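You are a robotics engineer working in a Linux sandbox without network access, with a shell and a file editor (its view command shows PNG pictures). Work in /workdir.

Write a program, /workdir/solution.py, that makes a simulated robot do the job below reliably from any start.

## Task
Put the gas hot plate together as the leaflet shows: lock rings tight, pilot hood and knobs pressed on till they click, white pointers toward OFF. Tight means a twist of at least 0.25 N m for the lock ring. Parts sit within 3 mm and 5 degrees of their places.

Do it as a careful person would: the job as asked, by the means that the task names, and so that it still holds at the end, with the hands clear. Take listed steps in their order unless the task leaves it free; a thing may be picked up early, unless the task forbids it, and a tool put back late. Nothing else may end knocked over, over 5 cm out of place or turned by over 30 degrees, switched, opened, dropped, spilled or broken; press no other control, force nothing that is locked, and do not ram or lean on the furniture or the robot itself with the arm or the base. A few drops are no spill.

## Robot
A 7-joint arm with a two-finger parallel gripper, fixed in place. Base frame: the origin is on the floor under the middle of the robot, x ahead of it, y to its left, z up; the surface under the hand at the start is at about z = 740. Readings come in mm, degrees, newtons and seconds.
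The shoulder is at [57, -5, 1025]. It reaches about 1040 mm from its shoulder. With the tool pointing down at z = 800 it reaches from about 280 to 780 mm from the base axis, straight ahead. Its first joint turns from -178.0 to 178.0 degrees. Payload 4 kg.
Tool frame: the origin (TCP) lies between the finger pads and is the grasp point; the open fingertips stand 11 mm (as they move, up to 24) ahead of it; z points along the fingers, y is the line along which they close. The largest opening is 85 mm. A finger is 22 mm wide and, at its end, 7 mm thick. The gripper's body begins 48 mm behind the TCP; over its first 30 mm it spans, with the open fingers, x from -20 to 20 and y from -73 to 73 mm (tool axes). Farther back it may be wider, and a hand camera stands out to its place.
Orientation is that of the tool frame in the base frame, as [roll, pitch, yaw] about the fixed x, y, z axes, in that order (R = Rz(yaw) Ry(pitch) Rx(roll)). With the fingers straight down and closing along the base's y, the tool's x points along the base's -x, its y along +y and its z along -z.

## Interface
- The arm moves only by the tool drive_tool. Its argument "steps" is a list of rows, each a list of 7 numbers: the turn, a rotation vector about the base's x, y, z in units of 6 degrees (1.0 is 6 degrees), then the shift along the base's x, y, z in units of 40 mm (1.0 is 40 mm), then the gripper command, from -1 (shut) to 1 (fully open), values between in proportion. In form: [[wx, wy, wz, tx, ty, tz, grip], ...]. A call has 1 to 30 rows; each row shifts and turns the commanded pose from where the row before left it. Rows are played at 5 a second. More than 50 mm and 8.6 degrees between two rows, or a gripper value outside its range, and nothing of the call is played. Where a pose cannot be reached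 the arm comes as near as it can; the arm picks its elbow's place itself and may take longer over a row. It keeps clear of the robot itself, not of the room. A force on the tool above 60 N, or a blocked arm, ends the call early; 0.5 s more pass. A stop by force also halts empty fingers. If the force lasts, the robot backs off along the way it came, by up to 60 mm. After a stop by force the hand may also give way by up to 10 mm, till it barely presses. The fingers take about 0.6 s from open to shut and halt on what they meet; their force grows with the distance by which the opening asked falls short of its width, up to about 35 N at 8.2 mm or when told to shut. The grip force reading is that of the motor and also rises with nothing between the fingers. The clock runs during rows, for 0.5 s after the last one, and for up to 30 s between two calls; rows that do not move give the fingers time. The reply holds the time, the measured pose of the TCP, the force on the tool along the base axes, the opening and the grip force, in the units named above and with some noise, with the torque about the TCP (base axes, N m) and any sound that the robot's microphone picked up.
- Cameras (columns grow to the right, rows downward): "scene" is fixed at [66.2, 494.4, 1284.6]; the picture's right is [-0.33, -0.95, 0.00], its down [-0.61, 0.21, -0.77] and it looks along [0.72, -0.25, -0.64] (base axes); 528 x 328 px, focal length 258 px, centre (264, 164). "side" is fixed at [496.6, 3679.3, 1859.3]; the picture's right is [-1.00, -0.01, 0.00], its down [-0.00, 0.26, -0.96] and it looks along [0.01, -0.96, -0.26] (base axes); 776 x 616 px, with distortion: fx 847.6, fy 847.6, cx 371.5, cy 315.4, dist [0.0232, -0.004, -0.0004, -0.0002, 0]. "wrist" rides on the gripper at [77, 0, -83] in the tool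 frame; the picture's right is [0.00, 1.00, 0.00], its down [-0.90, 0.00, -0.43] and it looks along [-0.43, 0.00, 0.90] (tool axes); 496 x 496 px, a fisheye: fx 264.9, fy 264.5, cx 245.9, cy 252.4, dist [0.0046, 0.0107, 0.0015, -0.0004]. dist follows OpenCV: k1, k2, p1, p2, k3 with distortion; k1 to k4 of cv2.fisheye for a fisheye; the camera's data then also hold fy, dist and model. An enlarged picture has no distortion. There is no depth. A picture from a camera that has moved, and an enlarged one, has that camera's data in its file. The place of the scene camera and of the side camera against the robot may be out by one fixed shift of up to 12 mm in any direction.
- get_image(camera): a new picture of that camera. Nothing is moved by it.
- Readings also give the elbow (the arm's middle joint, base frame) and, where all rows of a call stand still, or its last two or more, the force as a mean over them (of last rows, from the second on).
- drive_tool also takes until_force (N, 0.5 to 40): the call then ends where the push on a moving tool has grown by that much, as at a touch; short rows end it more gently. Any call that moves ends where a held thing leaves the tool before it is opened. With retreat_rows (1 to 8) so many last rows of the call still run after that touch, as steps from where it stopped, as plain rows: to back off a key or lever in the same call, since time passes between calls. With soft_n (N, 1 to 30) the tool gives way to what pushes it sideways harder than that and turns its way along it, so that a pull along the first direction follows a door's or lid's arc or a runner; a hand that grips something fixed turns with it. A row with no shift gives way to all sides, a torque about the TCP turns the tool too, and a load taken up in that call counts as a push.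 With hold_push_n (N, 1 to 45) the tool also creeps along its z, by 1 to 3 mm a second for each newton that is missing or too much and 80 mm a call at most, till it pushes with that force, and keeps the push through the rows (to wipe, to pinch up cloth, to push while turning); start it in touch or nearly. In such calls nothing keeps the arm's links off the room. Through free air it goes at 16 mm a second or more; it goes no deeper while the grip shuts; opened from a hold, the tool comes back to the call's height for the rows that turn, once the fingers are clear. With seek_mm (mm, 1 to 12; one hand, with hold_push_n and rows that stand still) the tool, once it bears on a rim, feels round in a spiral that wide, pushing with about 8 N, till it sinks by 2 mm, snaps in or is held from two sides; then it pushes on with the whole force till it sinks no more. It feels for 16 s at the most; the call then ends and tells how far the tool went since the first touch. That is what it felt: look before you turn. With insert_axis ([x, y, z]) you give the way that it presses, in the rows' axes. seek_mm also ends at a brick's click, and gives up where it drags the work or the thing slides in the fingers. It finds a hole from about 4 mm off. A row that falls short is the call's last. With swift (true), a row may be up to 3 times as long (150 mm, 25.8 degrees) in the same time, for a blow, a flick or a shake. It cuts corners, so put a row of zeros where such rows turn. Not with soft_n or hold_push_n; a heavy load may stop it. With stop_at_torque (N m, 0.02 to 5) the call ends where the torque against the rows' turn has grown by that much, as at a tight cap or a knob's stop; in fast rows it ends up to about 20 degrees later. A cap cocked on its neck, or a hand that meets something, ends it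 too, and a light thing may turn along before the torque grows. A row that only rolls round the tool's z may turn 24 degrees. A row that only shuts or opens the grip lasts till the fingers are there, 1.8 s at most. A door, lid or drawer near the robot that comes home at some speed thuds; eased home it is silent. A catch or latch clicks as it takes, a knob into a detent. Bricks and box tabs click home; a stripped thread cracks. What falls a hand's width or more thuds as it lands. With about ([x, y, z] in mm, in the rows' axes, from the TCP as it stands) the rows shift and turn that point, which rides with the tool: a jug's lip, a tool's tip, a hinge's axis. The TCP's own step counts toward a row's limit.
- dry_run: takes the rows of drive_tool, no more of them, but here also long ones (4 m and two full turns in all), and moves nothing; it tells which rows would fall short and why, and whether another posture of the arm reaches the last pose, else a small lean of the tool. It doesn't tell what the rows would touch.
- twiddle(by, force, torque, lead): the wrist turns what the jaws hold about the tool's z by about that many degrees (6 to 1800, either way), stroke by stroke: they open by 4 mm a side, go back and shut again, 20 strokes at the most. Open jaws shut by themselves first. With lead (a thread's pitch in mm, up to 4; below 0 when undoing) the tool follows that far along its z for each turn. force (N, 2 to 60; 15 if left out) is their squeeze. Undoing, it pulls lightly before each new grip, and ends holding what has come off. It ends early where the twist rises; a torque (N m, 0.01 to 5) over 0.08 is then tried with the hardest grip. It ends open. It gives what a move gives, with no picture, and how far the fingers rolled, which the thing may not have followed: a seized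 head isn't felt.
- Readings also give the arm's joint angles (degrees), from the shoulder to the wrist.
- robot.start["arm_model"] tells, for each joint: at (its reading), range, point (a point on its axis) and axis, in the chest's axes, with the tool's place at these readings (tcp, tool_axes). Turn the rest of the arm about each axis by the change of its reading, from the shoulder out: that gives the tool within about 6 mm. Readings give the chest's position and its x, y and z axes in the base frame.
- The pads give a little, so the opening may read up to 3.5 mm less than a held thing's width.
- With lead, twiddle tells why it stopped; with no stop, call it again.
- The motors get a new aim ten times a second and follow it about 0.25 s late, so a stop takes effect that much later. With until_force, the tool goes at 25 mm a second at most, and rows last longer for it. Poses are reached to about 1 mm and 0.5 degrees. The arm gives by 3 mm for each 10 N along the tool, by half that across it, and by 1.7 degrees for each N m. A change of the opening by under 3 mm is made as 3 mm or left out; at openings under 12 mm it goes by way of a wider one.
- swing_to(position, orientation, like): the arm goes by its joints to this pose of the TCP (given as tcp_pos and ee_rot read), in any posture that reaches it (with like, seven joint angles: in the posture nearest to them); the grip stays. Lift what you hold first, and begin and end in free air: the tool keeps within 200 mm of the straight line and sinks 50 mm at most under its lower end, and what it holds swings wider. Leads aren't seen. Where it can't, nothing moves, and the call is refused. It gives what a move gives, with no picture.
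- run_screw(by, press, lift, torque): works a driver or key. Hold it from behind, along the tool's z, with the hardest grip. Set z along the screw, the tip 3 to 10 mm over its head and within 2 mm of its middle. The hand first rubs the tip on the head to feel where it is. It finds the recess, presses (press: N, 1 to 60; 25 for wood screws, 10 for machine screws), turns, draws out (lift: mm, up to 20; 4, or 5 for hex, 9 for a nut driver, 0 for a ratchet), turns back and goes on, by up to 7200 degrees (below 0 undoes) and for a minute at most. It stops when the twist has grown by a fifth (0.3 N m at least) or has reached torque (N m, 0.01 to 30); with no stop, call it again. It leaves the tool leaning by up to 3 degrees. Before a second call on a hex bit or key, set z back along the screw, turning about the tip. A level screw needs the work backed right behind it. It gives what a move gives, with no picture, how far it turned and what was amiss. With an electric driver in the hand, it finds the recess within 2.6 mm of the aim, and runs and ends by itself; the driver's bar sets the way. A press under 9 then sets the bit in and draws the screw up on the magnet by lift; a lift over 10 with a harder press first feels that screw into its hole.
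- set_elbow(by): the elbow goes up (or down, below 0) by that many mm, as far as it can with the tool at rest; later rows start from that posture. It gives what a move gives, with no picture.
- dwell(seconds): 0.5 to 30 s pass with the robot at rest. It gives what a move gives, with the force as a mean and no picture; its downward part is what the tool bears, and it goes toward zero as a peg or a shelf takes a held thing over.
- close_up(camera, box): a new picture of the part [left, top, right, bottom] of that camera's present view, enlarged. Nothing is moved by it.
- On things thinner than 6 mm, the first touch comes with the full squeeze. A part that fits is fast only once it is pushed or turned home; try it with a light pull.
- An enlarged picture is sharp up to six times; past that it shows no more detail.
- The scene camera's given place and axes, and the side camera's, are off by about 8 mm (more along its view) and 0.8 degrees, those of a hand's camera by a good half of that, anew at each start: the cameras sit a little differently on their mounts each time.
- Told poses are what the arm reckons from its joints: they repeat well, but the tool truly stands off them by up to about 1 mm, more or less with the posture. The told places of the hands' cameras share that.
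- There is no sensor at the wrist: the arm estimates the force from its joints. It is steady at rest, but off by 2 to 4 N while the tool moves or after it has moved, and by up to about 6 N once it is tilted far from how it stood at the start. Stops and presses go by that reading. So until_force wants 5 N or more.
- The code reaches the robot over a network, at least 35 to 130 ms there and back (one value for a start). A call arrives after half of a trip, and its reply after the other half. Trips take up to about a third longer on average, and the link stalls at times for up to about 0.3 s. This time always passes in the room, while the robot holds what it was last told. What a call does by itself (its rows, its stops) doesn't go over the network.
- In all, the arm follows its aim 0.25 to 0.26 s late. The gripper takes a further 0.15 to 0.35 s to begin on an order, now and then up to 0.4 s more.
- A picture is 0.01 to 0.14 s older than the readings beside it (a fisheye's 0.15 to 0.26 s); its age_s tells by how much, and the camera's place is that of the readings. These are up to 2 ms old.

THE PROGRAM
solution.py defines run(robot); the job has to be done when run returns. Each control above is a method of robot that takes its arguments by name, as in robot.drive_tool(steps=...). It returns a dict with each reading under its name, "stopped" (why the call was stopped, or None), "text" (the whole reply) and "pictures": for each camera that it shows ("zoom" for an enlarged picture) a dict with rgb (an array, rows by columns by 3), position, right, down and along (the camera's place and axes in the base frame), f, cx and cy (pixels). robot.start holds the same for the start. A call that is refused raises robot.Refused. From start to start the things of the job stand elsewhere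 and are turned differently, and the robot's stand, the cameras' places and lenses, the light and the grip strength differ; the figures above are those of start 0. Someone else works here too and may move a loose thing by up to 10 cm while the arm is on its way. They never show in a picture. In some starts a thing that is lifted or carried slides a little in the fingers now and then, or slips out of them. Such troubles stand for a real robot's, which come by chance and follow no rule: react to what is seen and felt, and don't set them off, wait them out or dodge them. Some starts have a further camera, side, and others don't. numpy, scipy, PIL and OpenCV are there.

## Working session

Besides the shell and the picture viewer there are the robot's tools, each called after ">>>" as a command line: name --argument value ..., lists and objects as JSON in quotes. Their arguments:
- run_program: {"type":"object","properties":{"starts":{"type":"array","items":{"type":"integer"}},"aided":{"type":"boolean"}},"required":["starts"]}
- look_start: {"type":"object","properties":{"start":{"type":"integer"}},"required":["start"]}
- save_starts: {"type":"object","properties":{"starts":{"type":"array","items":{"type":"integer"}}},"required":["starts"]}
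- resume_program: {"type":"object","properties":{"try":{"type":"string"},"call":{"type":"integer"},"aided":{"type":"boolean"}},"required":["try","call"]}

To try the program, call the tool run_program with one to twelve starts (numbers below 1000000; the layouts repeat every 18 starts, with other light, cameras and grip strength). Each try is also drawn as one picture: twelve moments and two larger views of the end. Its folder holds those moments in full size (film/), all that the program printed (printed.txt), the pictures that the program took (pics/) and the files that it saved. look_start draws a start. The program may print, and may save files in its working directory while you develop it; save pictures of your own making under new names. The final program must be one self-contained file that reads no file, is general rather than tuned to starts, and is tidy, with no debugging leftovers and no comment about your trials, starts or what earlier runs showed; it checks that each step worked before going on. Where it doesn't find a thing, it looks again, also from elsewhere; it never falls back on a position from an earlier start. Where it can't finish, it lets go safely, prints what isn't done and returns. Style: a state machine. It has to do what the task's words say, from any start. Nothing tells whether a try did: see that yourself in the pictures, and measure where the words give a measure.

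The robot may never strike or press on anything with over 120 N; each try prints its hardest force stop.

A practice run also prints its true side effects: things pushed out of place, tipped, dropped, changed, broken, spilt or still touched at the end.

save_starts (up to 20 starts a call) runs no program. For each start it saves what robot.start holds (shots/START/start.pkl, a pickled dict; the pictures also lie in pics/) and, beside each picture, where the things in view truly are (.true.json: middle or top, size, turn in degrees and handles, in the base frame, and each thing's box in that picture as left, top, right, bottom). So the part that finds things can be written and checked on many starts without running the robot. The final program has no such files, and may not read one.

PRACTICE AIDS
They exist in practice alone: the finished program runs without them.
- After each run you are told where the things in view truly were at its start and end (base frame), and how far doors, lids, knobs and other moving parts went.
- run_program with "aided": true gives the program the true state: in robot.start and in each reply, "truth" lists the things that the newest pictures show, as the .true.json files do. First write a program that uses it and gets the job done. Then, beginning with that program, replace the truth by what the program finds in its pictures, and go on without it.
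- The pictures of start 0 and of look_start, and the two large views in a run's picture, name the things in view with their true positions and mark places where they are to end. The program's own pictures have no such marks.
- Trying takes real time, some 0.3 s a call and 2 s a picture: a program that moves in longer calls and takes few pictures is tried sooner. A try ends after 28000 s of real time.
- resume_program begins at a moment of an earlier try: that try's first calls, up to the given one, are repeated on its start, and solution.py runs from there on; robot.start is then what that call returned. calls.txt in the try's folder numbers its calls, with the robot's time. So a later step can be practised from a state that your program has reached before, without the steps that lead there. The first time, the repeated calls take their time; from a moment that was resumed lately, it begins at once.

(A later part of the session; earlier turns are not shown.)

```bash
cd /workdir && cat src/f_arm.py src/g_plan.py
```

```text
# ---------------------------------------------------------------- the arm

OPEN = 85.0
FLIP = np.diag([1.0, -1.0, -1.0])


def tool_axes(yaw, lean=0.0):
    """Fingers down with the camera toward `yaw`, then leaned so that they point that way."""
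    return rot_z(yaw) @ rot_y(-lean) @ FLIP


class Reach:
    """What the arm can reach with its elbow up."""

    def __init__(self, start):
        model = start["arm_model"]
        chest = Pose(start["chest position"], np.array(start["chest axes"]).T)
        points = chest @ np.array(model["point"])
        self.shoulder = np.array([*points[0, :2], points[1, 2]])
        self.upper = np.linalg.norm(points[3] - points[1])
        self.fore = np.linalg.norm(points[5] - points[3])
        self.hand = np.linalg.norm(chest @ np.array(model["tcp"]) - points[5])
        self.longest = self.upper + self.fore - 4

    def wrist(self, tool):
        return tool.p - self.hand * tool.R[:, 2] - self.shoulder

    def azimuth(self, point):
        return bearing(point - self.shoulder)

    def point(self, azimuth, radius, height):
        return np.array([*(self.shoulder + rot_z(azimuth) @ [radius, 0, 0])[:2], height])

    def polar(self, tool):
        """The wrist's azimuth and radius, the TCP's height, the lean about two axes, and the roll."""
        wrist = self.wrist(tool)
        axes = rot_z(-bearing(wrist)) @ tool.R
        swing = np.cross(-UP, axes[:, 2])
        lean = swing * angle_between(-UP, axes[:, 2]) / max(np.linalg.norm(swing), 1e-9)
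        roll = bearing(rotation(-lean) @ axes[:, 0])
        return np.array([bearing(wrist), np.hypot(*wrist[:2]), tool.p[2], lean[0], lean[1], roll])

    def from_polar(self, values):
        azimuth, radius, height, sideways, inward, roll = values
        axes = rot_z(azimuth) @ rotation([sideways, inward, 0]) @ rot_z(roll) @ FLIP
        return Pose(self.point(azimuth, radius, height) + self.hand * axes[:, 2] * [1, 1, 0], axes)

    def joints(self, tool):
        """Near joint angles for a pose, good enough to choose a posture by."""
        wrist, polar = self.wrist(tool), self.polar(tool)
        span = min(np.linalg.norm(wrist), self.longest)
        bend = np.degrees(np.arccos(np.clip((span ** 2 - self.upper ** 2 - self.fore ** 2)
                                            / (2 * self.upper * self.fore), -1, 1)))
        lift = angle_between(UP, wrist) - bearing(rot_z(bend) @ [self.fore, 0, 0] + [self.upper, 0, 0])
        return np.array([polar[0], lift, 0, bend, 0, 180 + polar[4] - lift - bend, polar[5]])

    def allows(self, tool, margin=0.0):
        if not 255 < np.linalg.norm(self.wrist(tool)) < self.longest - margin:
            return False
        joints = self.joints(tool)
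        return abs(joints[5]) < 108 and abs(joints[6]) < 160 and abs(joints[0]) < 125

    def drawn_in(self, tool, margin):
        """The pose, moved toward the robot as far as it takes to be within reach."""
        wrist = self.wrist(tool)
        excess = np.hypot(*wrist[:2]) - np.sqrt(max((self.longest - margin) ** 2 - wrist[2] ** 2, 0))
        return tool.shifted(rot_z(bearing(wrist)) @ [-max(excess, 0), 0, 0])


def eased(count):
    """Shares of a way in steps of 1 / count at most, which start and end slowly."""
    speeds = np.r_[1 / 3, 2 / 3, np.ones(max(count - 2, 0)), 2 / 3, 1 / 3] if count > 1 else np.ones(1)
    return np.cumsum(speeds) / speeds.sum()


def pace(start, end, step):
    """How many rows it takes from one pose to another."""
    return max(length(end.p - start.p) / step, length(start.turn_to(end)) / 7, 1e-6)


class Arm:
    """The robot's controls in terms of poses. `aim` is the commanded pose, `tool` the measured one."""

    def __init__(self, robot):
        self.robot, self.reply = robot, robot.start
        self.reach = Reach(robot.start)
        self.aim = self.tool
        self.asked = min(OPEN, self.opening)
        self.mount = NOMINAL_MOUNT
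        self.lens = None
        self.still = True
        self.heard = ""
        self.hold = None          # the pose, in the tool frame, of the part that is held

    @property
    def tool(self):
        return Pose(self.reply["tcp_pos"], Rotation.from_euler("xyz", self.reply["ee_rot"], degrees=True).as_matrix())

    @property
    def opening(self):
        return float(self.reply["width"])

    @property
    def force(self):
        return np.array(self.reply["ft_force"], float)

    @property
    def lost_hold(self):
        return self.hold is not None and self.opening < 1.0

    @property
    def polar(self):
        """The aim in polar terms, with the roll on the side on which the last joint stands."""
        values, last = self.reach.polar(self.aim), self.reply["joint angles"][6]
        return np.r_[values[:5], last + wrap(values[5] - last)]

    @property
    def contorted(self):
        return abs(self.reply["joint angles"][2]) > 60

    def call(self, control, **arguments):
        try:
            self.reply = getattr(self.robot, control)(**arguments)
        except self.robot.Refused as refusal:
            self.aim = self.tool
            raise Trouble(f"{control} was refused ({refusal})") from refusal
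        self.heard += self.reply["text"]
        self.still = control == "dwell"
        return self.reply["stopped"]

    def play(self, poses, **options):
        """Drives through the poses; returns whether a touch that was asked for ended the move."""
        for first in range(0, len(poses), 30):
            rows, before = [], self.aim
            for pose in poses[first:first + 30]:
                row = [*self.aim.turn_to(pose) / 6, *(pose.p - self.aim.p) / 40, self.asked / 42.5 - 1]
                rows.append([float(value) for value in row])
                self.aim = pose
            stopped = self.call("drive_tool", steps=rows, **options)
            if self.lost_hold or (stopped and "row's line" not in stopped):
                self.aim = self.tool
                raise Trouble("the part has slipped from the fingers" if self.lost_hold else stopped)
            if stopped:
                way = self.aim.p - before.p
                self.aim = before.toward(self.aim, (self.tool.p - before.p) @ way / max(way @ way, 1e-9))
                return True
        return False

    def arrive(self, goal):
        if length(self.tool.p - goal.p) > 5:
            self.rest()
        if length(self.tool.p - goal.p) > 8:
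            self.aim = self.tool
            raise Trouble("the arm fell short")

    def follow(self, way, step):
        """A move through free air along a list of poses."""
        way = [self.aim, *way]
        paces = np.cumsum([0, *(pace(a, b, step) for a, b in zip(way, way[1:]))])
        marks = np.interp(eased(int(paces[-1]) + 1) * paces[-1], paces, range(len(way))) - 1e-9
        self.play([way[int(mark)].toward(way[int(mark) + 1], mark % 1) for mark in marks])
        self.arrive(way[-1])

    def move(self, goal, step=25.0):
        self.follow([goal], step)

    def arc(self, goal):
        """A move through free air around the robot that keeps the last joint off its stops."""
        stations = np.linspace(self.polar, self.reach.polar(goal), 21)
        self.follow([self.reach.drawn_in(self.reach.from_polar(station), 12) for station in stations], 32)

    def feel(self, goal, step, force):
        """A straight move that ends at a touch; returns whether there was one."""
        shares = np.linspace(0, 1, int(pace(self.aim, goal, step)) + 2)[1:]
        return self.play([self.aim.toward(goal, share) for share in shares], until_force=force)

    def settle(self, goal):
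        """A move after which the measured place is corrected across the table."""
        self.move(goal)
        for _ in range(3):
            miss = (goal.p - self.tool.p) * [1, 1, 0]
            if length(miss) > 0.45:
                self.move(self.aim.shifted(0.55 * miss))

    def swing(self, goal):
        """A move by the joints into the plain posture; it needs much free air."""
        euler = Rotation.from_matrix(goal.R).as_euler("xyz", degrees=True)
        self.call("swing_to", position=goal.p.tolist(), orientation=euler.tolist(),
                  like=self.reach.joints(goal).tolist())
        self.aim = goal
        self.arrive(goal)

    def push(self, force):
        """Pushes straight down from a light touch, till something clicks or the force is reached."""
        level = self.aim.p[2]
        while "snap" not in self.heard and self.force[2] < force and level - self.aim.p[2] < 1.3 * force:
            give = 0.15 * (self.force - np.clip(self.force, -5, 5)) * [1, 1, 0]
            depth = np.clip((force - self.force[2]) / 6, 1.4, 2.6)
            self.play([self.aim.shifted(share * (give - depth * UP)) for share in (0.5, 1)])
        self.move(self.aim.shifted((self.tool.p[2] - self.aim.p[2]) * UP), 10)

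    def grip(self, opening):
        self.asked = float(np.clip(opening, 0, OPEN))
        self.play([self.aim])

    def rest(self):
        if not self.still:
            self.call("dwell", seconds=0.5)

    def aimed_at(self, point, distance, axes):
        """The pose with these axes from which the camera sees the point above the fingers."""
        sight = axes @ self.mount.R @ rot_x(9) @ UP
        return Pose(point - distance * sight - axes @ self.mount.p, axes)

    def picture(self, control, name, **arguments):
        reply = getattr(self.robot, control)(camera="wrist", **arguments)
        return View(reply["pictures"][name], self.tool, self.opening, self.mount)

    def look(self):
        self.rest()
        view = self.picture("get_image", "wrist")
        self.lens = view.lens
        return view

    def zoom(self, points, margin):
        """An enlarged picture of the points and what lies within `margin` of them."""
        self.rest()
        local = (self.tool @ self.mount).local(points)
        pixels = self.lens.project(np.vstack([local + margin * side * axis for side in (-1, 1) for axis in np.eye(3)]))
        size = 2 * self.lens.centre.mean()
        low, high = np.clip(pixels.min(0), 0, size - 50), np.clip(pixels.max(0), 40, size - 12)
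        return self.picture("close_up", "zoom", box=[int(v) for v in (*low, *np.maximum(high, low + 30))])


# ---------------------------------------------------------------- what stands where

FAR = 30.0                    # gaps wider than this are all alike


class Scene:
    """The plate, the parts fitted to it and the loose ones."""

    def __init__(self, plate, palette, robot):
        self.plate, self.palette = plate, palette
        self.table = plate.p[2] - PLATE_HEIGHT
        self.body = Thing(PLATE, plate)
        middle = plate @ Pose([0, -19, -PLATE_HEIGHT], rot_z(0 if plate.local(robot)[1] < 0 else 180))
        self.leaflet = Thing(LEAFLET_ROOM, middle @ Pose([0, 165, 0], rot_x(-22)))
        self.fitted = [Thing(step.socket, plate @ Pose(step.place)) for step in leaflet_steps()
                       if step.kind in (HOOD, BOWL, KNOB)]
        self.loose = []
        self.mistaken = []        # sightings that proved false from close by
        self.spots = []           # places where there is known to be table

    def gap(self, points):
        """The least distance from the points to the table or a thing."""
        least = min(FAR, points[:, 2].min() - self.table)
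        for thing in (self.body, self.leaflet, *self.fitted, *self.loose):
            near = points[np.linalg.norm(points - thing.middle, axis=1) < thing.kind.extent + FAR]
            if len(near):
                least = min(least, clearance(thing.kind.solids, thing.pose.local(near)).min() - thing.doubt)
        return least

    def of_kind(self, kind):
        return [thing for thing in self.loose if thing.kind is kind]

    def plate_distance(self, point):
        """How far the point is from the plate as seen from above; below 0 over it."""
        x, y, _ = self.plate.local(point)
        return max(abs(x) - 180, y - 86, -140 - y)

    def levels(self, thing):
        """The heights of the surfaces on which a thing may have come to rest."""
        distance, reach = self.plate_distance(thing.middle), thing.kind.extent + thing.doubt
        levels = [level for level, near in ((self.table, distance > -reach - 10), (self.plate.p[2], distance < reach))
                  if near]
        for other in self.fitted:
            top = other.skin[:, 2].max()
            if (flat_distance(other.middle, thing.middle) < other.kind.radius + reach
                    and all(abs(top - level) > 15 for level in levels)):
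                levels.append(top)
        return levels

    def suspect(self, view, pixel, kind, score):
        """A part that shows at a pixel; near the plate's edge it is in doubt on which level it lies."""
        places = [view.on_plane(pixel, level + kind.middle[2]) for level in (self.plate.p[2], self.table)]
        distance = self.plate_distance(places[0])
        if abs(distance) < kind.radius / 2 + 5:
            return Thing(kind, Pose(np.mean(places, axis=0) - kind.middle), score, 35)
        return Thing(kind, Pose(places[int(distance > 0)] - kind.middle), score, 12)

    def hazard(self, point):
        """How bad it would be for a part to fall here."""
        outline = np.vstack([self.body.skin[::50], *self.spots])[:, :2].astype(np.float32)
        beyond = -cv2.pointPolygonTest(cv2.convexHull(outline), point[:2].tolist(), True)
        return 8 * ramp(beyond, -10, 30) + sum(thing.kind.top / 20 for thing in self.loose
                                               if flat_distance(thing.middle, point) < thing.kind.extent + 20)

    def blocker(self, part):
        """The nearest of the loose things that stand close by a part and were not yet made out, or None."""
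        def room(thing):
            return flat_distance(thing.middle, part.middle) - thing.kind.radius - part.kind.radius

        return min((thing for thing in self.loose if thing.doubt and room(thing) < 45), key=room, default=None)

    def plausible(self, thing):
        x, y, _ = self.leaflet.pose.local(thing.middle)
        return (self.plate_distance(thing.middle) > 5 and (abs(x) > 240 or y < -10)
                and not any(other.kind is thing.kind and overlap(thing, other) for other in self.mistaken))

    def gone(self, view, thing):
        """Whether the view shows bare table where the thing was."""
        points = thing.middle + disc(thing.kind.radius)
        return (view.sees(points).all() and view.pixel_size(thing.middle) < 2
                and self.palette.share("table", view.colours(points)).mean() > 0.92)

    def update(self, view, kinds):
        """Takes in what a picture shows of the loose parts of these kinds."""
        view = view.behind([self.body, *self.fitted])
        seen = [thing for thing in find_parts(view, kinds, self.palette, self.table) if self.plausible(thing)]
        known = [thing for thing in self.loose if thing.kind in kinds and not self.gone(view, thing)]
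        self.loose = distinct(seen + known, lambda thing: thing.score + 0.15 * (thing in seen))
        self.spots += [thing.middle for thing in self.loose if thing in seen and thing.score > 0.8
                       and all(flat_distance(thing.middle, spot) > 40 for spot in self.spots)]

    def enter(self, part):
        """Takes in a part that was made out from close by, in place of the sightings that it gave rise to."""
        self.loose = [thing for thing in self.loose if thing.kind.colour != part.kind.colour
                      or thing.kind.radius > 1.5 * part.kind.radius
                      or flat_distance(thing.middle, part.middle) > part.kind.radius] + [part]


# ---------------------------------------------------------------- planning grasps and ways

SPARE = 16.0                  # by how much the jaws open wider than a part
FLOOR = 40.0                  # ways stay this high over the table, above any small part that was moved
PITCHES = sorted(range(-180, 180, 5), key=abs)
PAD_SPOTS = np.array([[x, 0, z] for x in range(-10, 11) for z in np.arange(-22, 4, 0.5)])


def grasp(thing, grip, turn, pitch):
    """The tool pose whose pads cover most of a grip's patch, and the share that they cover."""
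    frame, axes = thing.pose @ grip.frame @ Pose(R=rot_z(turn)), tool_axes(0, pitch)
    centre = np.array([np.mean(grip.xs), grip.y, np.mean(grip.zs)])
    patch = (grid(np.unique(np.linspace(*grip.xs, 5)), [grip.y], 0)[:, None]
             + np.outer(np.linspace(*grip.zs, 8), UP)).reshape(-1, 3)
    on_pad = PAD_SPOTS[:, None] + (patch - centre) @ axes
    cover = ramp(np.minimum(11 - np.abs(on_pad[..., 0]), -on_pad[..., 2]), -1, 2).mean(1)
    corners = centre + (np.array([[-11, 0, 0], [11, 0, 0]]) - PAD_SPOTS[:, None]) @ axes.T
    cover *= np.all(((corners[..., 2] > grip.zs[0] - 0.3) | (abs(pitch) > 90))
                    & ((frame @ corners)[..., 2] > thing.skin[:, 2].min() + 1.5), axis=1)
    best = np.argmax(cover - 0.003 * np.abs(PAD_SPOTS[:, 0]))
    return frame @ Pose(centre - axes @ (PAD_SPOTS[best] + tip_reach(grip.width) * UP), axes), cover[best]


class Purpose(Enum):
    FIT = auto()
    SET_ASIDE = auto()
    TOW = auto()
    GIVE_BACK = auto()


@dataclass
class Plan:
    """How to hold a part (`hold` is its pose in the tool frame), whence to come at it and where to put it."""
    cost: float
    grip: Grip
    hold: Pose
    approach: np.ndarray
    targets: list
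    target: Pose              # the easiest of the targets
    purpose: Purpose = Purpose.FIT


class Planner:
    """Chooses tool poses that the arm reaches with ease and that keep the hand clear."""

    def __init__(self, scene, reach):
        self.scene, self.reach = scene, reach
        self.failed = []

    def strain(self, tool):
        lean = angle_between(-UP, tool.R[:, 2])
        if lean > 66 or not (self.reach.allows(tool, 3) and self.reach.allows(tool.shifted(22 * UP))):
            return np.inf
        *_, sideways, _, roll = self.reach.polar(tool)
        span = length(self.reach.wrist(tool))
        stretch = ramp(self.reach.longest - span, 36, 3) + ramp(span, 310, 250)
        repeats = sum(length(tool.p - pose.p) < 25 and length(tool.turn_to(pose)) < 18 for pose in self.failed)
        return (lean / 20) ** 2 + (sideways / 30) ** 2 + (roll / 110) ** 4 + 8 * stretch ** 2 + 3 * repeats

    def crowding(self, tool, opening):
        fingers, body = (tool @ points for points in hand_points(round(opening)))
        body_gap = self.scene.gap(body)
        finger_gap = self.scene.gap(fingers + UP) if body_gap > 2 else 0
        if finger_gap < 1.1:
            return np.inf
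        return 4 * ramp(body_gap, 18, 5) ** 2 + 12 * ramp(body_gap, 5, 2) + 4 * ramp(finger_gap, 2.5, 1.1)

    def easiest(self, tools, opening, bound=np.inf):
        """The cost and the index of the best of the poses; the index is None if none is below the bound."""
        strains, best = [self.strain(tool) for tool in tools], None
        for index in np.argsort(strains):
            if strains[index] >= bound:
                break
            cost = strains[index] + self.crowding(tools[index], opening)
            if cost < bound:
                bound, best = cost, index
        return bound, best

    def approach(self, part, tool, opening):
        """A direction from which the open hand gets to a grasp without meeting anything, or None."""
        fingers, body = hand_points(round(opening))
        for way in UP, -tool.R[:, 2]:
            points = np.vstack([tool.shifted(back * way) @ np.vstack([fingers, body]) for back in (0, 12, 26, 45)])
            if clearance(part.kind.solids, part.pose.local(points)).min() > 0 and self.scene.gap(points + UP) > 1:
                return way
        return None

    def putting(self, hold, opening, targets, bound=np.inf):
        """The cost of the easiest of the targets for a part that is held so, and that target or None."""
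        targets = [target for target in targets if abs(target.R[2] @ hold.R[1]) < 0.3]
        cost, best = self.easiest([target @ hold.inverse() for target in targets], opening, bound)
        return cost, None if best is None else targets[best]

    def carry(self, part, grips, targets):
        """The best way to take a part and to put it at one of the targets, or None."""
        best, bound = None, np.inf
        for pitch, grip in product(PITCHES, grips):
            opening = grip.width + SPARE
            turns = [turn for turn in grip.turns
                     if (axes := part.pose.R @ grip.frame.R @ tool_axes(turn, pitch))[2, 2] < -0.4
                     and abs(axes[2, 1]) < 0.25 and (angle_between(-UP, axes[:, 2]) / 20) ** 2 < bound]
            tools, covers = zip(*(grasp(part, grip, turn, pitch) for turn in turns)) if turns else ((), [0])
            if min(covers) < 0.3:
                continue
            cost = 4 * (1 - min(covers)) + 2 * (not grip.steady)
            taking, pick = self.easiest(tools, opening, bound - cost)
            if pick is None:
                continue
            hold = tools[pick].inverse() @ part.pose
            putting, target = self.putting(hold, opening, targets, bound - cost - taking)
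            if target and (approach := self.approach(part, tools[pick], opening)) is not None:
                bound = cost + taking + putting
                best = Plan(bound, grip, hold, approach, targets, target)
        return best

    def fitting(self, part, step):
        seats = [self.scene.plate @ Pose(step.place + step.seat * UP, rot_z(turn)) for turn in step.turns]
        return self.carry(part, [grip for grip in part.kind.grips if grip.steady], seats)

    def free_spots(self, part):
        """Places on the table that are roomy, handy and not far from the part."""
        kind = part.kind
        spots = [(a + b) / 2 * [1, 1, 0] + self.scene.table * UP
                 for a, b in combinations_with_replacement(self.scene.spots, 2)]
        spots = [spot for spot in spots if self.scene.gap(disc(1.2 * kind.radius) + spot + 12 * UP) > 8]
        spots.sort(key=lambda spot: abs(flat_distance(spot, self.reach.shoulder) - 540) / 50
                   + flat_distance(spot, part.middle) / 100
                   - min(12, self.scene.gap(disc(kind.extent + 35) + spot + 12 * UP)))
        return spots[:8]

    def detour(self, part, step):
        """A way to put the part down where it can be fitted from, or else nearer to upright."""
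        kind = part.kind
        tilts = [kind.tilts[0], *(tilt for tilt in (45, 65, 75, 90) if tilt < part.pose.tilt - 15)]
        for tilt, spot in product(tilts, self.free_spots(part)):
            middle = spot - UP * ((kind.skin - kind.middle) @ rot_y(tilt)[2]).min()
            poses = [Pose(middle, rot_z(yaw) @ rot_y(tilt)) @ Pose(-kind.middle) for yaw in range(0, 360, 30)]
            if tilt == kind.tilts[0] and kind.symmetry:
                plans = [self.fitting(Thing(kind, pose), step) for pose in poses]
                least = min((plan.cost for plan in plans if plan), default=0)
                poses = [pose for pose, plan in zip(poses, plans) if plan and plan.cost < least + 3]
            targets = [pose @ Pose(R=rot_z(roll)) for pose in poses for roll in (ALL_ROUND if tilt else [0])]
            plan = self.carry(part, kind.grips, targets)
            if plan:
                return replace(plan, purpose=Purpose.SET_ASIDE)
        return None

    def free_place(self, part, hold, opening):
        """Where a held part can be put down as it hangs, or None."""
        axes = [rot_z(yaw) @ part.pose.R for yaw in ALL_ROUND]
        height = part.middle[2] - part.skin[:, 2].min()
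        for spot in self.free_spots(part):
            _, target = self.putting(hold, opening, [Pose(spot + height * UP, R) @ Pose(-part.kind.middle) for R in axes])
            if target:
                return target
        return None

    def towing(self, part):
        """A way to draw a grate that stands far out nearer by one of its legs, or None."""
        if part.kind is not GRATE or part.pose.tilt > 3 or flat_distance(part.middle, self.reach.shoulder) < 830:
            return None
        for far, turn in product((140, 100, 60), (0, -20, 20, -40, 40)):
            target = part.pose.shifted(-far * rot_z(self.reach.azimuth(part.middle) + turn)[:, 0])
            way = [part.pose.toward(target, share) for share in np.linspace(0.2, 1, 9)]
            if all(self.scene.gap(pose @ part.kind.skin + 9 * UP) > 7 for pose in way):
                plan = self.carry(part, LEG_GRIPS, [target])
                if plan and all(self.crowding(pose @ plan.hold.inverse(), plan.grip.width) < np.inf for pose in way):
                    return replace(plan, purpose=Purpose.TOW)
        return None

    def plan(self, part, step, due):
        """How to fit the part if it is due, or else how to move it; None if it cannot be taken."""
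        self.scene.loose.remove(part)
        plan = self.fitting(part, step) if due else None
        if plan is None or plan.cost > 12:
            plan = self.towing(part) or plan or self.detour(part, step)
        self.scene.loose.append(part)
        return plan

    def lifted(self, stations, points, margin):
        """Poses at the stations, raised as far as it takes to keep the points clear; None if that cannot be."""
        def pose(station, height):
            return self.reach.drawn_in(self.reach.from_polar([*station[:2], height, *station[3:]]), margin)

        def clear(station, height):
            placed = pose(station, height) @ points
            return placed[:, 2].min() > self.scene.table + FLOOR and self.scene.gap(placed) > 16

        heights = np.arange(min(stations[0, 2], stations[-1, 2]), self.scene.table + 450, 10)
        least = np.array([next((height for height in heights if clear(station, height)), np.inf)
                          for station in stations])
        if np.isinf(least).any():
            return None
        least[[0, -1]] = np.maximum(least[[0, -1]], stations[[0, -1], 2])
        places = np.array([pose(station, station[2]).p[:2] for station in stations])
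        along = np.cumsum([0, *np.linalg.norm(np.diff(places, axis=0), axis=1)])
        heights = (least - np.maximum(np.abs(along - along[:, None]) - 20, 0)).max(1)
        if all(map(clear, stations, heights)):
            return list(map(pose, stations, heights))
        return None

    def crossing(self, start, goal, opening, load):
        """Poses from above the start to above the goal; a load goes low and, if it can, over bare table."""
        points = np.vstack([*hand_points(round(opening)), load])
        line, ways = np.linspace(start, self.reach.polar(goal), 21), []
        for inward in (0, 60, 130):
            stations = line - np.outer(np.sin(np.linspace(0, np.pi, len(line))), [0, inward, 0, 0, 0, 0])
            way = self.lifted(stations, points, 22 if len(load) else 12)
            if way and not len(load):
                return way
            if way and all(map(self.reach.allows, way)):
                ways.append(way)
        if not ways:
            raise Trouble("no clear way was found")
        return min(ways, key=lambda way: sum(length(b.p - a.p) * (1 + self.scene.hazard(a @ load.mean(0)))
                                             for a, b in zip(way, way[1:])))
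```

```bash
cd /workdir && cat src/a_geom.py src/b_parts.py
```

```text
"""Assembles the two-burner gas hot plate in the order of its leaflet.

Lengths are in mm and angles in degrees, in the base frame unless said otherwise.
"""
from collections import Counter
from copy import copy
from dataclasses import dataclass, replace
from enum import Enum, auto
from functools import lru_cache
from itertools import combinations, combinations_with_replacement, product

import cv2
import numpy as np
from scipy.optimize import least_squares
from scipy.spatial.transform import Rotation


class Trouble(Exception):
    """A step did not go as it should; the state machine looks again."""


# ---------------------------------------------------------------- geometry

UP = np.array([0.0, 0.0, 1.0])


def rotation(vector):
    """The matrix of a rotation vector given in degrees."""
    return cv2.Rodrigues(np.radians(np.asarray(vector, float)))[0]


def rot_x(angle):
    return rotation([angle, 0, 0])


def rot_y(angle):
    return rotation([0, angle, 0])


def rot_z(angle):
    return rotation([0, 0, angle])


def turn_vector(matrix):
    return Rotation.from_matrix(matrix).as_rotvec(degrees=True)


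def wrap(angle, period=360.0):
    return (angle + period / 2) % period - period / 2


def ramp(values, zero, one):
    return np.clip((values - zero) / (one - zero), 0, 1)


def bearing(vector):
    return float(np.degrees(np.arctan2(vector[1], vector[0])))


def angle_between(a, b):
    return float(np.degrees(np.arctan2(np.linalg.norm(np.cross(a, b)), np.dot(a, b))))


def length(vector):
    return float(np.linalg.norm(vector))


def flat_distance(a, b):
    return float(np.hypot(a[0] - b[0], a[1] - b[1]))


class Pose:
    """A rigid placement; `pose @ x` applies it to another pose or to points."""

    def __init__(self, p=(0.0, 0.0, 0.0), R=None):
        self.p = np.array(p, float)
        self.R = np.eye(3) if R is None else np.array(R, float)

    def __matmul__(self, other):
        if isinstance(other, Pose):
            return Pose(self.p + self.R @ other.p, self.R @ other.R)
        return np.asarray(other, float) @ self.R.T + self.p

    def inverse(self):
        return Pose(-self.R.T @ self.p, self.R.T)

    def local(self, points):
        return (np.asarray(points, float) - self.p) @ self.R

    def shifted(self, shift):
        return Pose(self.p + shift, self.R)

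    def turned(self, matrix, pivot):
        return Pose(pivot + matrix @ (self.p - pivot), matrix @ self.R)

    def turn_to(self, other):
        return turn_vector(other.R @ self.R.T)

    def toward(self, other, share):
        return Pose(self.p + share * (other.p - self.p), rotation(share * self.turn_to(other)) @ self.R)

    @property
    def yaw(self):
        return bearing(self.R[:, 0])

    @property
    def tilt(self):
        return angle_between(self.R[:, 2], UP)


def slab(start, way, low, high):
    """Where segments (0 at their start, 1 at their end) enter and leave a slab."""
    way = np.where(np.abs(way) < 1e-9, 1e-9, way)
    first, second = (low - start) / way, (high - start) / way
    return np.minimum(first, second), np.maximum(first, second)


def line_points(a, b, spacing):
    a, b = np.asarray(a, float), np.asarray(b, float)
    count = max(1, int(length(b - a) / spacing))
    points = a + np.outer((np.arange(count) + 0.5) / count, b - a)
    return points, np.tile((b - a) / length(b - a), (count, 1))


class Tube:
    """An upright cylinder, hollow if it has a bore."""

    def __init__(self, radius, bottom, top, bore=0.0, at=(0.0, 0.0)):
        self.radius, self.bottom, self.top, self.bore = radius, bottom, top, bore
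        self.at = np.array(at, float)

    def crossed(self, start, way, grow):
        enter, leave = slab(start[:, 2], way[:, 2], self.bottom - grow, self.top + grow)
        enter, leave = np.maximum(enter, 0), np.minimum(leave, 1)
        a, d = start[:, :2] - self.at, way[:, :2]
        closest = np.clip(-(a * d).sum(1) / np.maximum((d * d).sum(1), 1e-9), enter, leave)
        radii = [np.linalg.norm(a + d * t[:, None], axis=1) for t in (closest, enter, leave)]
        return ((enter < leave) & (radii[0] < self.radius + grow)
                & (np.maximum(radii[1], radii[2]) > self.bore - grow if self.bore else True))

    def distance(self, points):
        radial = np.linalg.norm(points[..., :2] - self.at, axis=-1)
        across = radial - self.radius
        if self.bore:
            across = np.maximum(across, self.bore - radial)
        along = np.maximum(self.bottom - points[..., 2], points[..., 2] - self.top)
        return (np.hypot(np.maximum(across, 0), np.maximum(along, 0))
                + np.minimum(np.maximum(across, along), 0))

    def circle(self, radius, z, spacing):
        a = np.linspace(0, 2 * np.pi, max(12, int(2 * np.pi * radius / spacing)), endpoint=False)
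        return (np.c_[self.at + radius * np.c_[np.cos(a), np.sin(a)], np.full(len(a), z)],
                np.c_[-np.sin(a), np.cos(a), 0 * a])

    def edges(self, eye, spacing):
        curves = [self.circle(r, z, spacing) for r in (self.radius, self.bore) if r
                  for z in (self.bottom, self.top)]
        way = eye[:2] - self.at
        if np.linalg.norm(way) > self.radius:
            half = np.arccos(self.radius / np.linalg.norm(way))
            for a in np.radians(bearing(way)) + np.array([-half, half]):
                xy = self.at + self.radius * np.array([np.cos(a), np.sin(a)])
                curves.append(line_points([*xy, self.bottom], [*xy, self.top], spacing))
        return curves

    def skin(self, spacing):
        heights = np.linspace(self.bottom, self.top, 2 + int((self.top - self.bottom) / spacing))
        return np.vstack([self.circle(self.radius, z, spacing)[0] for z in heights])


class Box:
    """A block given by its ranges along the three axes."""

    def __init__(self, xs, ys, zs):
        self.low, self.high = np.sort(np.array([xs, ys, zs], float), axis=1).T

    def crossed(self, start, way, grow):
        enter, leave = slab(start, way, self.low - grow, self.high + grow)
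        return np.maximum(enter.max(1), 0) < np.minimum(leave.min(1), 1)

    def distance(self, points):
        beyond = np.maximum(self.low - points, points - self.high)
        return np.linalg.norm(np.maximum(beyond, 0), axis=-1) + np.minimum(beyond.max(-1), 0)

    def edges(self, eye, spacing):
        corners = np.array([np.where(pick, self.high, self.low) for pick in np.ndindex(2, 2, 2)])
        return [line_points(a, b, spacing) for a, b in combinations(corners, 2) if (a != b).sum() == 1]

    def skin(self, spacing):
        ticks = [np.linspace(a, b, 2 + int((b - a) / spacing)) for a, b in zip(self.low, self.high)]
        points = np.stack(np.meshgrid(*ticks), -1).reshape(-1, 3)
        return points[self.distance(points) > -1e-6]


class Mark:
    """A rectangle painted on a part, about the origin of its own frame."""

    def __init__(self, frame, wide, long):
        self.corners = frame @ (np.array([[1, 1, 0], [-1, 1, 0], [-1, -1, 0], [1, -1, 0]]) * [wide, long, 0] / 2)

    def edges(self, eye, spacing):
        return [line_points(a, b, spacing / 2) for a, b in zip(self.corners, np.roll(self.corners, 1, 0))]


def crossed(solids, start, end, grow=0.0):
    """Which of the segments from `start` to `end` pass through any of the solids."""
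    start, end = np.broadcast_arrays(start, end)
    return np.any([solid.crossed(start, end - start, grow) for solid in solids], axis=0)


def clearance(solids, points):
    return np.min([solid.distance(points) for solid in solids], axis=0)


# ---------------------------------------------------------------- the hand's shape

def tip_reach(opening):
    """How far the fingertips stand ahead of the TCP."""
    return float(np.interp(opening, [0, 10, 25, 40, 55, 70, 85], [23.8, 24.3, 23.8, 22.3, 19.8, 16.0, 10.8]))


def mirrored(blocks):
    return [Box((-wide, wide), side * np.array(ys), zs) for wide, ys, zs in blocks for side in (-1, 1)]


@lru_cache(maxsize=None)
def gripper_solids(opening):
    """The fingers, and the links with the palm, in the tool frame."""
    tip, half = tip_reach(opening), opening / 2
    fingers = mirrored([(11, (half, half + 7), (tip - 38, tip)), (9, (half + 7, half + 13.5), (tip - 38, tip - 7))])
    elbow = 61.5 + opening / 12
    links = mirrored([(19, (max(half - 2, 0), half + 22), (tip - 44, tip - 35)),
                      (19, (max(half - 2, 0), half + 32), (tip - 57, tip - 44)),
                      (19, (min(half, 12), max(half + 32, (half + 32 + elbow) / 2)), (tip - 70, tip - 57)),
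                      (19, (min(half, 12), max(half + 32, elbow)), (-95, tip - 70))])
    return fingers, links + [Box((-20, 20), (-38, 38), (-90, -48))]


def hand_hides(points, eye, opening, grow=2.0):
    """Which points the gripper hides from the eye; all in the tool frame."""
    fingers, links = gripper_solids(round(opening))
    return crossed(fingers + links, points, eye, grow)


@lru_cache(maxsize=None)
def hand_points(opening):
    """Points on the fingers, and on the hand's body with its camera and the wrist."""
    fingers, links = gripper_solids(opening)
    body = [Tube(40, -180, -85), Tube(48, -360, -180), Box((-58, -38), (-19, 19), (-135, -88)),
            Box((62, 98), (-16, 16), (-122, -78)), Box((30, 84), (-48, 48), (-176, -130))]
    return (np.vstack([solid.skin(6) for solid in fingers]),
            np.vstack([solid.skin(12) for solid in links] + [solid.skin(18) for solid in body]))


# ---------------------------------------------------------------- the kit

ALL_ROUND = tuple(range(0, 360, 15))
LEGS = list(product((-69, 69), repeat=2))


@dataclass(frozen=True)
class Grip:
    """A patch of a part for the pads, which close along y of `frame` once that is turned by one of `turns`."""
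    width: float
    zs: tuple
    xs: tuple = (0.0, 0.0)
    y: float = 0.0
    turns: tuple = ALL_ROUND
    steady: bool = True       # whether the part can be fitted from this grip
    frame: Pose = Pose()


@dataclass(eq=False)
class Kind:
    """A sort of part. Its frame has z up the assembled part and the origin at its lowest point."""
    name: str
    solids: list
    spacing: float = 1.5      # between the edge points that are looked for
    colour: str = "grey"
    level: float = 0.0        # height of the section by which it is known from above
    grips: tuple = ()
    symmetry: float = 0.0     # the turn that maps it on itself; 0 for any
    marks: tuple = ()
    tilts: tuple = tuple(range(0, 181, 15))   # at which it may come to lie; at the first it is laid out

    def __post_init__(self):
        self.skin = np.vstack([solid.skin(8) for solid in self.solids])
        self.top = float(self.skin[:, 2].max())
        self.middle = UP * self.top / 2
        self.radius = float(np.abs(self.skin[:, :2]).max())
        self.extent = float(np.linalg.norm(self.skin - self.middle, axis=1).max())
        self.large = self.radius > 50

    def with_inner_edges(self):
        return replace(self, colour="grey")

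    def turned_over(self, pose):
        return pose @ Pose(2 * self.level * UP, rot_x(180))


@dataclass(eq=False)
class Thing:
    """A part at a pose, with the score of its sighting and the doubt about its place."""
    kind: Kind
    pose: Pose
    score: float = 1.0
    doubt: float = 0.0

    @property
    def middle(self):
        return self.pose @ self.kind.middle

    @property
    def skin(self):
        return self.pose @ self.kind.skin


def grate_solids():
    solids, whole = [], (-72.75, 72.75)
    for side in (-1, 1):
        bar, prong = (side * 65.25, side * 72.75), (side * 22.7, side * 72.75)
        solids += [Box(whole, bar, (48.1, 56.2)), Box(bar, whole, (48.1, 56.2)),
                   Box(prong, (-3.25, 3.25), (52.3, 62)), Box((-3.25, 3.25), prong, (52.3, 62))]
    return solids + [Tube(4.8, 0, 48.1, at=at) for at in LEGS]


def head_kind(name, radius, spigot):
    return Kind(name, [Tube(radius, 12, 24, bore=8.5), Tube(spigot, 0, 16)], level=15.9,
                grips=(Grip(2 * radius, (11.5, 24)),))


def cap_kind(name, radius):
    return Kind(name, [Tube(radius, 7.2, 14.4), Tube(8, 0, 7.2)], colour="dark", level=10.8,
                grips=(Grip(2 * radius, (7, 14.4)),))


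HOOD = Kind("pilot hood", [Tube(9, 0, 19), Tube(4.4, -0.05, 0), Tube(6, 21.95, 22)], 0.7, "grey", 12,
            (Grip(18, (-1.5, 18)),
             Grip(22, (-7.5, 6), turns=(0, 180), steady=False, frame=Pose(11 * UP, rot_x(90) @ rot_y(90)))), 60,
            tuple(Mark(Pose(R=rot_z(turn)) @ Pose([0, 9.3, 12.5], rot_x(90)), 2, 5) for turn in range(0, 360, 60)),
            (90, 0, 180))
BOWL = Kind("drip bowl", [Tube(60.9, 0, 17, bore=58.2), Tube(60.9, 0, 3, bore=17.6)], 2.5, "dark", 2.9,
            tuple(Grip(2.7, (5, 17), y=side * 59.5) for side in (-1, 1)), tilts=tuple(range(0, 91, 10)))
RING = Kind("lock ring", [Tube(24, 0, 12, bore=17.3)], 1.5, "brass", 6, (Grip(48, (2, 12)),),
            tilts=tuple(range(0, 91, 15)))
LARGE_HEAD, SMALL_HEAD = head_kind("large burner head", 28, 12), head_kind("small burner head", 21, 8.5)
LARGE_CAP, SMALL_CAP = cap_kind("large burner cap", 29), cap_kind("small burner cap", 22)
GRATE = Kind("pan grate", grate_solids(), 2.5, "dark", 54,
             tuple(Grip(6.5, (52.5, 62), (side * 24, side * 44), turns=(0, 90, 180, 270)) for side in (-1, 1)), 90,
             tilts=(0, 10, 20, 30, 40))
LEG_GRIPS = [Grip(9.6, (12, 36), frame=Pose([*at, 0])) for at in LEGS]
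KNOB = Kind("gas knob", [Tube(18, 0, 13.8, bore=17), Tube(18, 0, 13), Tube(3.2, -0.05, 0),
                         Box((-5.85, 5.85), (-16.05, 16.05), (13, 27))], 1.0, "red", 12.9,
            (*(Grip(11.5, (14.6, 26.7), (-10, 10), turns=(turn,)) for turn in (90, 270)),
             Grip(36, (2, 13.6), steady=False)), 360,
            (Mark(Pose([0, 9, 27.1]), 2.8, 14.4), Mark(Pose([0, 16.45, 19], rot_x(90)), 2.8, 12)),
            (0, 20, 90, 131, 180))

PEG = Kind("cap's peg", LARGE_CAP.solids[1:], 0.7)

# The plate's frame: origin under the pilot pin on the top face, the knobs on the side of -y.
PLATE_HEIGHT = 70.0
BURNER_X = 92.0
STEM_Y = -112.0
HOLE_RADIUS = 5.5
HOLES = np.array([[side * BURNER_X + x, y, 0] for side in (-1, 1) for x, y in LEGS])
PLATE_TOP = Kind("top", [Box((-180, 180), (-140, 86), (-1, 0))], 4)
PLATE = Kind("hot plate", [Box((-180, 180), (-140, 86), (-PLATE_HEIGHT, 0)),
                           Box((-180, 180), (86, 102), (-PLATE_HEIGHT, -20))])
PIN = Kind("pilot pin", [Tube(9, 0, 4), Tube(3.9, 4, 17), Tube(2.85, 17, 18.3)], 0.7)
LARGE_POST, SMALL_POST = (Kind("burner post", [Tube(17, 0, 22, bore=bore)]) for bore in (12.4, 9.1))
STEM = Kind("valve stem", [Tube(9.1, 0, 3), Tube(3.1, 3, 13), Tube(1.9, 13, 13.7)], 0.7)
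LEAFLET_ROOM = Kind("room for the leaflet", [Box((-260, 260), (0, 160), (0, 300))])
SOCKETS = Kind("leg holes", [Tube(HOLE_RADIUS, -0.05, 0, at=at) for at in LEGS], 1.0, symmetry=90)


@dataclass(frozen=True)
class Step:
    """A part and where it goes: onto a socket at `place`, which it meets `entry` above its seat."""
    kind: Kind
    socket: Kind
    place: tuple
    seat: float               # above the socket's origin
    entry: float
    slack: float              # how far above its seat it may stop and yet have gone on
    clicks: bool = False
    turns: tuple = ALL_ROUND  # the ways round that the part may go on

    @property
    def needs_fastening(self):
        return self.clicks or self.kind is RING


def leaflet_steps():
    """The large burner is the left one as seen from the knobs."""
    burners = (-BURNER_X, LARGE_POST, LARGE_HEAD, LARGE_CAP), (BURNER_X, SMALL_POST, SMALL_HEAD, SMALL_CAP)
    return [Step(HOOD, PIN, (0, 0, 0), 4, 13, 7, clicks=True),
            *(Step(BOWL, post, (x, 0, 0), 0, 22, 9) for x, post, _, _ in burners),
            *(Step(RING, post, (x, 0, 0), 3, 19, 13) for x, post, _, _ in burners),
            *(Step(head, post, (x, 0, 0), 10, 12, 4) for x, post, head, _ in burners),
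            *(Step(cap, head, (x, 0, 10), 17, 7, 3) for x, _, head, cap in burners),
            *(Step(GRATE, SOCKETS, (x, 0, 0), -8, 8, 3, turns=(0, 90, 180, 270)) for x, *_ in burners),
            *(Step(KNOB, STEM, (x, STEM_Y, 0), 3.5, 10, 6, clicks=True, turns=(0,)) for x, *_ in burners)]
```

```bash
cd /workdir && cat dev/dbg.py && cat dev/drop.py | head -80 && grep -n -i "blocked\|left the tool" runs/019_start19/out.txt runs/019_start22/out.txt | head -20
```

```text
# ---- development hooks
import pickle, time, traceback
_t0=time.time(); _out=open('out.txt','w'); _log=[]; _tag=['']; _truth={}; _job=[None]
np.set_printoptions(precision=2,suppress=True,linewidth=200)
def log(*a): print(*a,file=_out,flush=True)
_SKIP=('clock','tcp_pos','ee_rot','ft_force','ft_torque','width','gripper_force','joint angles','elbow','chest position','chest axes',"joints allow a turn about the tool's z of",'mean force')
_call=Arm.call; _n=[0]; _calls=open('trace.txt','w')
def _dcall(self,control,**a):
    r=_call(self,control,**a); l=self.reply; _n[0]+=1
    opt={k:v for k,v in a.items() if k not in('steps','camera','position','orientation','like','seconds')}
    extra=[x.split('; the commanded')[0] for x in l['text'].split('\n') if x.split(':')[0] not in _SKIP and 'times; it has' not in x]
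    self.line_=' '.join(str(v) for v in (f'#{_n[0]}',control,len(a.get('steps',[])) or '',opt or '',l.get('clock'),l.get('tcp_pos'),l.get('ee_rot'),'F',l.get('ft_force'),'T',l.get('ft_torque'),'w',l.get('width'),l.get('gripper_force'),*extra))
    print(self.line_,'q',l.get('joint angles'),file=_calls,flush=True)
    if control=='twiddle' or any('changed by as much' not in x for x in extra): log('     ',f'#{_n[0]}',control,l.get('tcp_pos'),'F',l.get('ft_force'),'w',l.get('width'),*extra)
    return r
Arm.call=_dcall
def _dpicture(self,control,name,**a):
    l=getattr(self.robot,control)(camera='wrist',**a); _n[0]+=1
    print(f'#{_n[0]} {control} pic {len(_log)}',_tag[0],file=_calls,flush=True)
    c=dict(l['pictures'][name]); c['jpg']=cv2.imencode('.png',c.pop('rgb'))[1]; _truth['now']=l.get('truth'); j=_job[0]
    st=None
    if j is not None and j.scene is not None:
        T=lambda ts:[(t.kind.name,t.pose.p,t.pose.R,t.score) for t in ts]
        st=dict(plate=(j.scene.plate.p,j.scene.plate.R),loose=T(j.scene.loose),fitted=T(j.scene.fitted),part=T([j.part])[0] if j.part else None,doubt=j.part.doubt if j.part else 0,hold=(self.hold.p,self.hold.R) if self.hold is not None else None,left=len(j.steps),
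                target=(j.plan.target.p,j.plan.target.R) if j.plan else None,pal=dict(j.scene.palette.__dict__))
    with open('log.pkl','ab') as f: pickle.dump(dict(n=_n[0],i=len(_log),tag=_tag[0],cam=c,p=self.tool.p,R=self.tool.R,w=self.opening,mount=(self.mount.p,self.mount.R),truth=l.get('truth'),st=st),f)
    _log.append(_n[0])
    return View(l['pictures'][name],self.tool,self.opening,self.mount)
Arm.picture=_dpicture
def P_(p): return f'{p.p} yaw {p.yaw:.1f} tilt {p.tilt:.1f}'
def _D(reach,tool): p=reach.polar(tool); return f'({p[3]:.0f},{p[4]:.0f},{p[5]:.0f})'
def _wrap_state(name):
    f=getattr(Job,name)
    def g(self):
        if time.time()-_t0>3000 and name!='finish': log('TIMEOUT'); return State.FINISH
        _job[0]=self; _tag[0]=name+' '+(self.step.kind.name.split()[-1] if self.steps else '')
        if name!='choose': log(f'{name.upper()} {self.step.kind.name if self.steps else ""} #{_n[0]} t={self.arm.reply.get("clock")}')
        try: r=f(self)
        except Trouble as t: log('   TROUBLE',t,'|',self.arm.line_ if hasattr(self.arm,'line_') else ''); raise
        except Exception: log(traceback.format_exc()); raise
        if name=='calibrate': log('   plate',P_(self.scene.plate),'mount',self.arm.mount.p-NOMINAL_MOUNT.p,turn_vector(self.arm.mount.R@NOMINAL_MOUNT.R.T))
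        if name=='survey': log('   loose',[(t.kind.name.split()[-1],round(t.score,2)) for t in self.scene.loose])
        if name=='seek': log('   suspects',[(np.round(t.middle),round(float(t.score),2)) for t in self.suspects],[(t['centre'],t['tilt']) for t in _truth.get('now') or [] if t['name']==self.part.kind.name])
        if r is State.PICK: p=self.plan; log('   plan',f'{p.purpose.name}{p.target.tilt:.0f}','axial'*int(p.approach[2]<.999),f'{p.cost:.1f} w{p.grip.width}',_D(self.reach,self.part.pose@p.hold.inverse()),_D(self.reach,p.target@p.hold.inverse()))
        return r
    setattr(Job,name,g)
for _s in State:
    _wrap_state(_s.name.lower())
def _true(kind,pose):
    ts=[t for t in _truth.get('now') or [] if t['name']==kind.name]
    if not ts: return ''
    m=pose@kind.middle; t=min(ts,key=lambda t:np.linalg.norm(m-t['centre']))
    return f"err {np.round(m-t['centre'],1)} true yaw {t['yaw']} tilt {t['tilt']} foot {t['foot_top_z'][0]}"
_fit=fit_shape; _quiet=[0]
def _line(what,kind,f,guess): log(f'   pic {len(_log)-1} {what} s{f.support:.2f} d',np.round(f.pose@kind.middle-guess@kind.middle,1),'turn',np.round(guess.turn_to(f.pose),1),f'tilt {f.pose.tilt:.1f}',_true(kind,f.pose))
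def fit_shape(views,kind,guess,*a,**k):
    f=_fit(views,kind,guess,*a,**k); _quiet.append(f); del _quiet[1:-1]
    if not _quiet[0] and kind is not PLATE_TOP: _line(kind.name.split()[-1],kind,f,guess)
    return f
def _hush(g,what):
    def h(view,thing,*a):
        _quiet[0]=1
        try: f=g(view,thing,*a)
        finally: _quiet[0]=0
        _line(what,thing.kind,f,thing.pose); return f
    return h
examine=_hush(examine,'examine'); _et=examine_tumbled
def examine_tumbled(views,kind,likely,*a):
    _quiet[0]=1
    try: f=_et(views,kind,likely,*a)
    finally: _quiet[0]=0
    _line('TUMBLED',kind,f,likely[0]); return f
_rh=Job.refit_hold
def _drh(self,view):
    before=self.held().pose; _quiet[0]=1
    try: _rh(self,view)
    finally: _quiet[0]=0; _line('hold',self.part.kind,_quiet[-1],before)
Job.refit_hold=_drh
_feel=Arm.feel
def _dfeel(self,goal,*a):
    r=_feel(self,goal,*a); j=_job[0]
    if _tag[0][:4]!='pick' or r: log('   feel',r,'left',self.tool.p-goal.p,'F',self.reply['ft_force'],('above seat %.1f'%(j.held().pose.p[2]-j.plan.target.p[2])) if self.hold is not None else '')
    return r
Arm.feel=_dfeel

# ---- forced drops, to practise the recovery
_rng=[None]; _dropped=set(); _count=Counter(); _fuse=[None]
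DROP_SHARE=1.0
_call2=Arm.call
def _dropcall(self,control,**a):
    j=_job[0]
    if control=='drive_tool' and self.hold is not None and j.scene and _tag[0][:4]=='seat' and len(j.steps) not in _dropped:
        if _rng[0] is None: _rng[0]=np.random.default_rng(int(abs(j.scene.plate.p[0])*1000)+SEED)
        _dropped.add(len(j.steps)); rows=a['steps']
        if _rng[0].random()<DROP_SHARE and any(w in j.step.kind.name for w in DROP_KINDS):
            k=int(_rng[0].integers(0,len(rows)+1)); wide=min(1,(self.opening+14)/42.5-1)
            a['steps']=rows[:k]+[[*r[:6],wide] for r in rows[k:k+1]][:1]
            a['steps']=a['steps'][:27]+[[0,0,0,0,0,0,wide]]*2
            _call2(self,control,**a); r=_call2(self,control,steps=[[0,0,0,0,0,.4,wide],[0,0,0,0,0,.4,wide],[0,0,0,0,0,0,wide],[0,0,0,0,0,0,-1.0]]); r=_call2(self,"dwell",seconds=1.0)
            log('   DROPPED',j.step.kind.name,'at',self.tool.p,'row',k,'of',len(rows)); return r
    return _call2(self,control,**a)
Arm.call=_dropcall
_choose=Job.choose
def _dchoose(self):
    _count[len(self.steps)]+=1
    if self.steps and (_count[len(self.steps)]>10 or self.surveys>2):
        log('GIVEUP',self.step.kind.name); self.steps.pop(0); self.suspects=[]; self.surveys=0
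    return _choose(self)
Job.choose=_dchoose
MOST_TROUBLES,MOST_STATES=60,400
SEED=1; DROP_KINDS=['']; FLIP_FIRST=True
_locate=Job.locate
def _dlocate(self):
    if FLIP_FIRST and len(self.steps)==10 and 10 not in _dropped and self.part.kind is RING:
        _dropped.add(10); self.part=Thing(RING,RING.turned_over(self.part.pose),.9,3); log('   DROPPED flipring at')
    return _locate(self)
Job.locate=_dlocate
runs/019_start19/out.txt:286:      #768 drive_tool [499.5, 302.6, 769.5] F [-2.5, -1.2, 0.6] w 74.5 the upper arm leant on something, up to 67 N hardest press of base, trunk or arm so far: 67 N stops so far: 1 stopped in row 8: the arm was blocked (upper arm on something outside)
runs/019_start19/out.txt:287:   TROUBLE stopped in row 8: the arm was blocked (upper arm on something outside); the commanded pose is now the measured one | #768 drive_tool 8 {'until_force': 8.0} 1455.1 [499.5, 302.6, 769.5] [176.6, -65.3, 48.4] F [-2.5, -1.2, 0.6] T [-0.18, 0.01, -0.21] w 74.5 0.0 the upper arm leant on something, up to 67 N hardest press of base, trunk or arm so far: 67 N stops so far: 1 stopped in row 8: the arm was blocked (upper arm on something outside)
runs/019_start19/out.txt:315:      #793 drive_tool [493.8, 307.7, 824.5] F [-1.1, 1.0, 0.7] w 6.6 hardest press of base, trunk or arm so far: 67 N stops so far: 1 stopped in row 14: the held thing left the tool
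runs/019_start19/out.txt:316:   TROUBLE stopped in row 14: the held thing left the tool; the commanded pose is now the measured one | #793 drive_tool 21  1518.7 [493.8, 307.7, 824.5] [162.2, 11.6, 92.3] F [-1.1, 1.0, 0.7] T [-0.2, 0.05, 0.03] w 6.6 2.3 hardest press of base, trunk or arm so far: 67 N stops so far: 1 stopped in row 14: the held thing left the tool
runs/019_start19/out.txt:349:      #823 drive_tool [501.3, 257.3, 824.7] F [-2.1, -0.3, 0.7] w 46.9 hardest press of base, trunk or arm so far: 67 N stops so far: 1 stopped in row 1: the held thing left the tool
runs/019_start19/out.txt:350:   TROUBLE stopped in row 1: the held thing left the tool; the commanded pose is now the measured one | #823 drive_tool 23  1579.5 [501.3, 257.3, 824.7] [-179.8, -65.1, 15.0] F [-2.1, -0.3, 0.7] T [-0.13, -0.12, 0.07] w 46.9 0.0 hardest press of base, trunk or arm so far: 67 N stops so far: 1 stopped in row 1: the held thing left the tool
runs/019_start22/out.txt:182:      #446 drive_tool [537.6, -115.7, 814.2] F [-0.4, 1.1, 0.3] w 21.6 stopped in row 6: the held thing left the tool
runs/019_start22/out.txt:183:   TROUBLE stopped in row 6: the held thing left the tool; the commanded pose is now the measured one | #446 drive_tool 6  928.8 [537.6, -115.7, 814.2] [-179.8, 0.1, -15.3] F [-0.4, 1.1, 0.3] T [-0.39, 0.11, -0.07] w 21.6 2.9 stopped in row 6: the held thing left the tool
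runs/019_start22/out.txt:397:      #951 drive_tool [634.1, 255.8, 831.1] F [-1.0, 0.7, 1.2] w 0.0 stopped in row 12: the held thing left the tool
```

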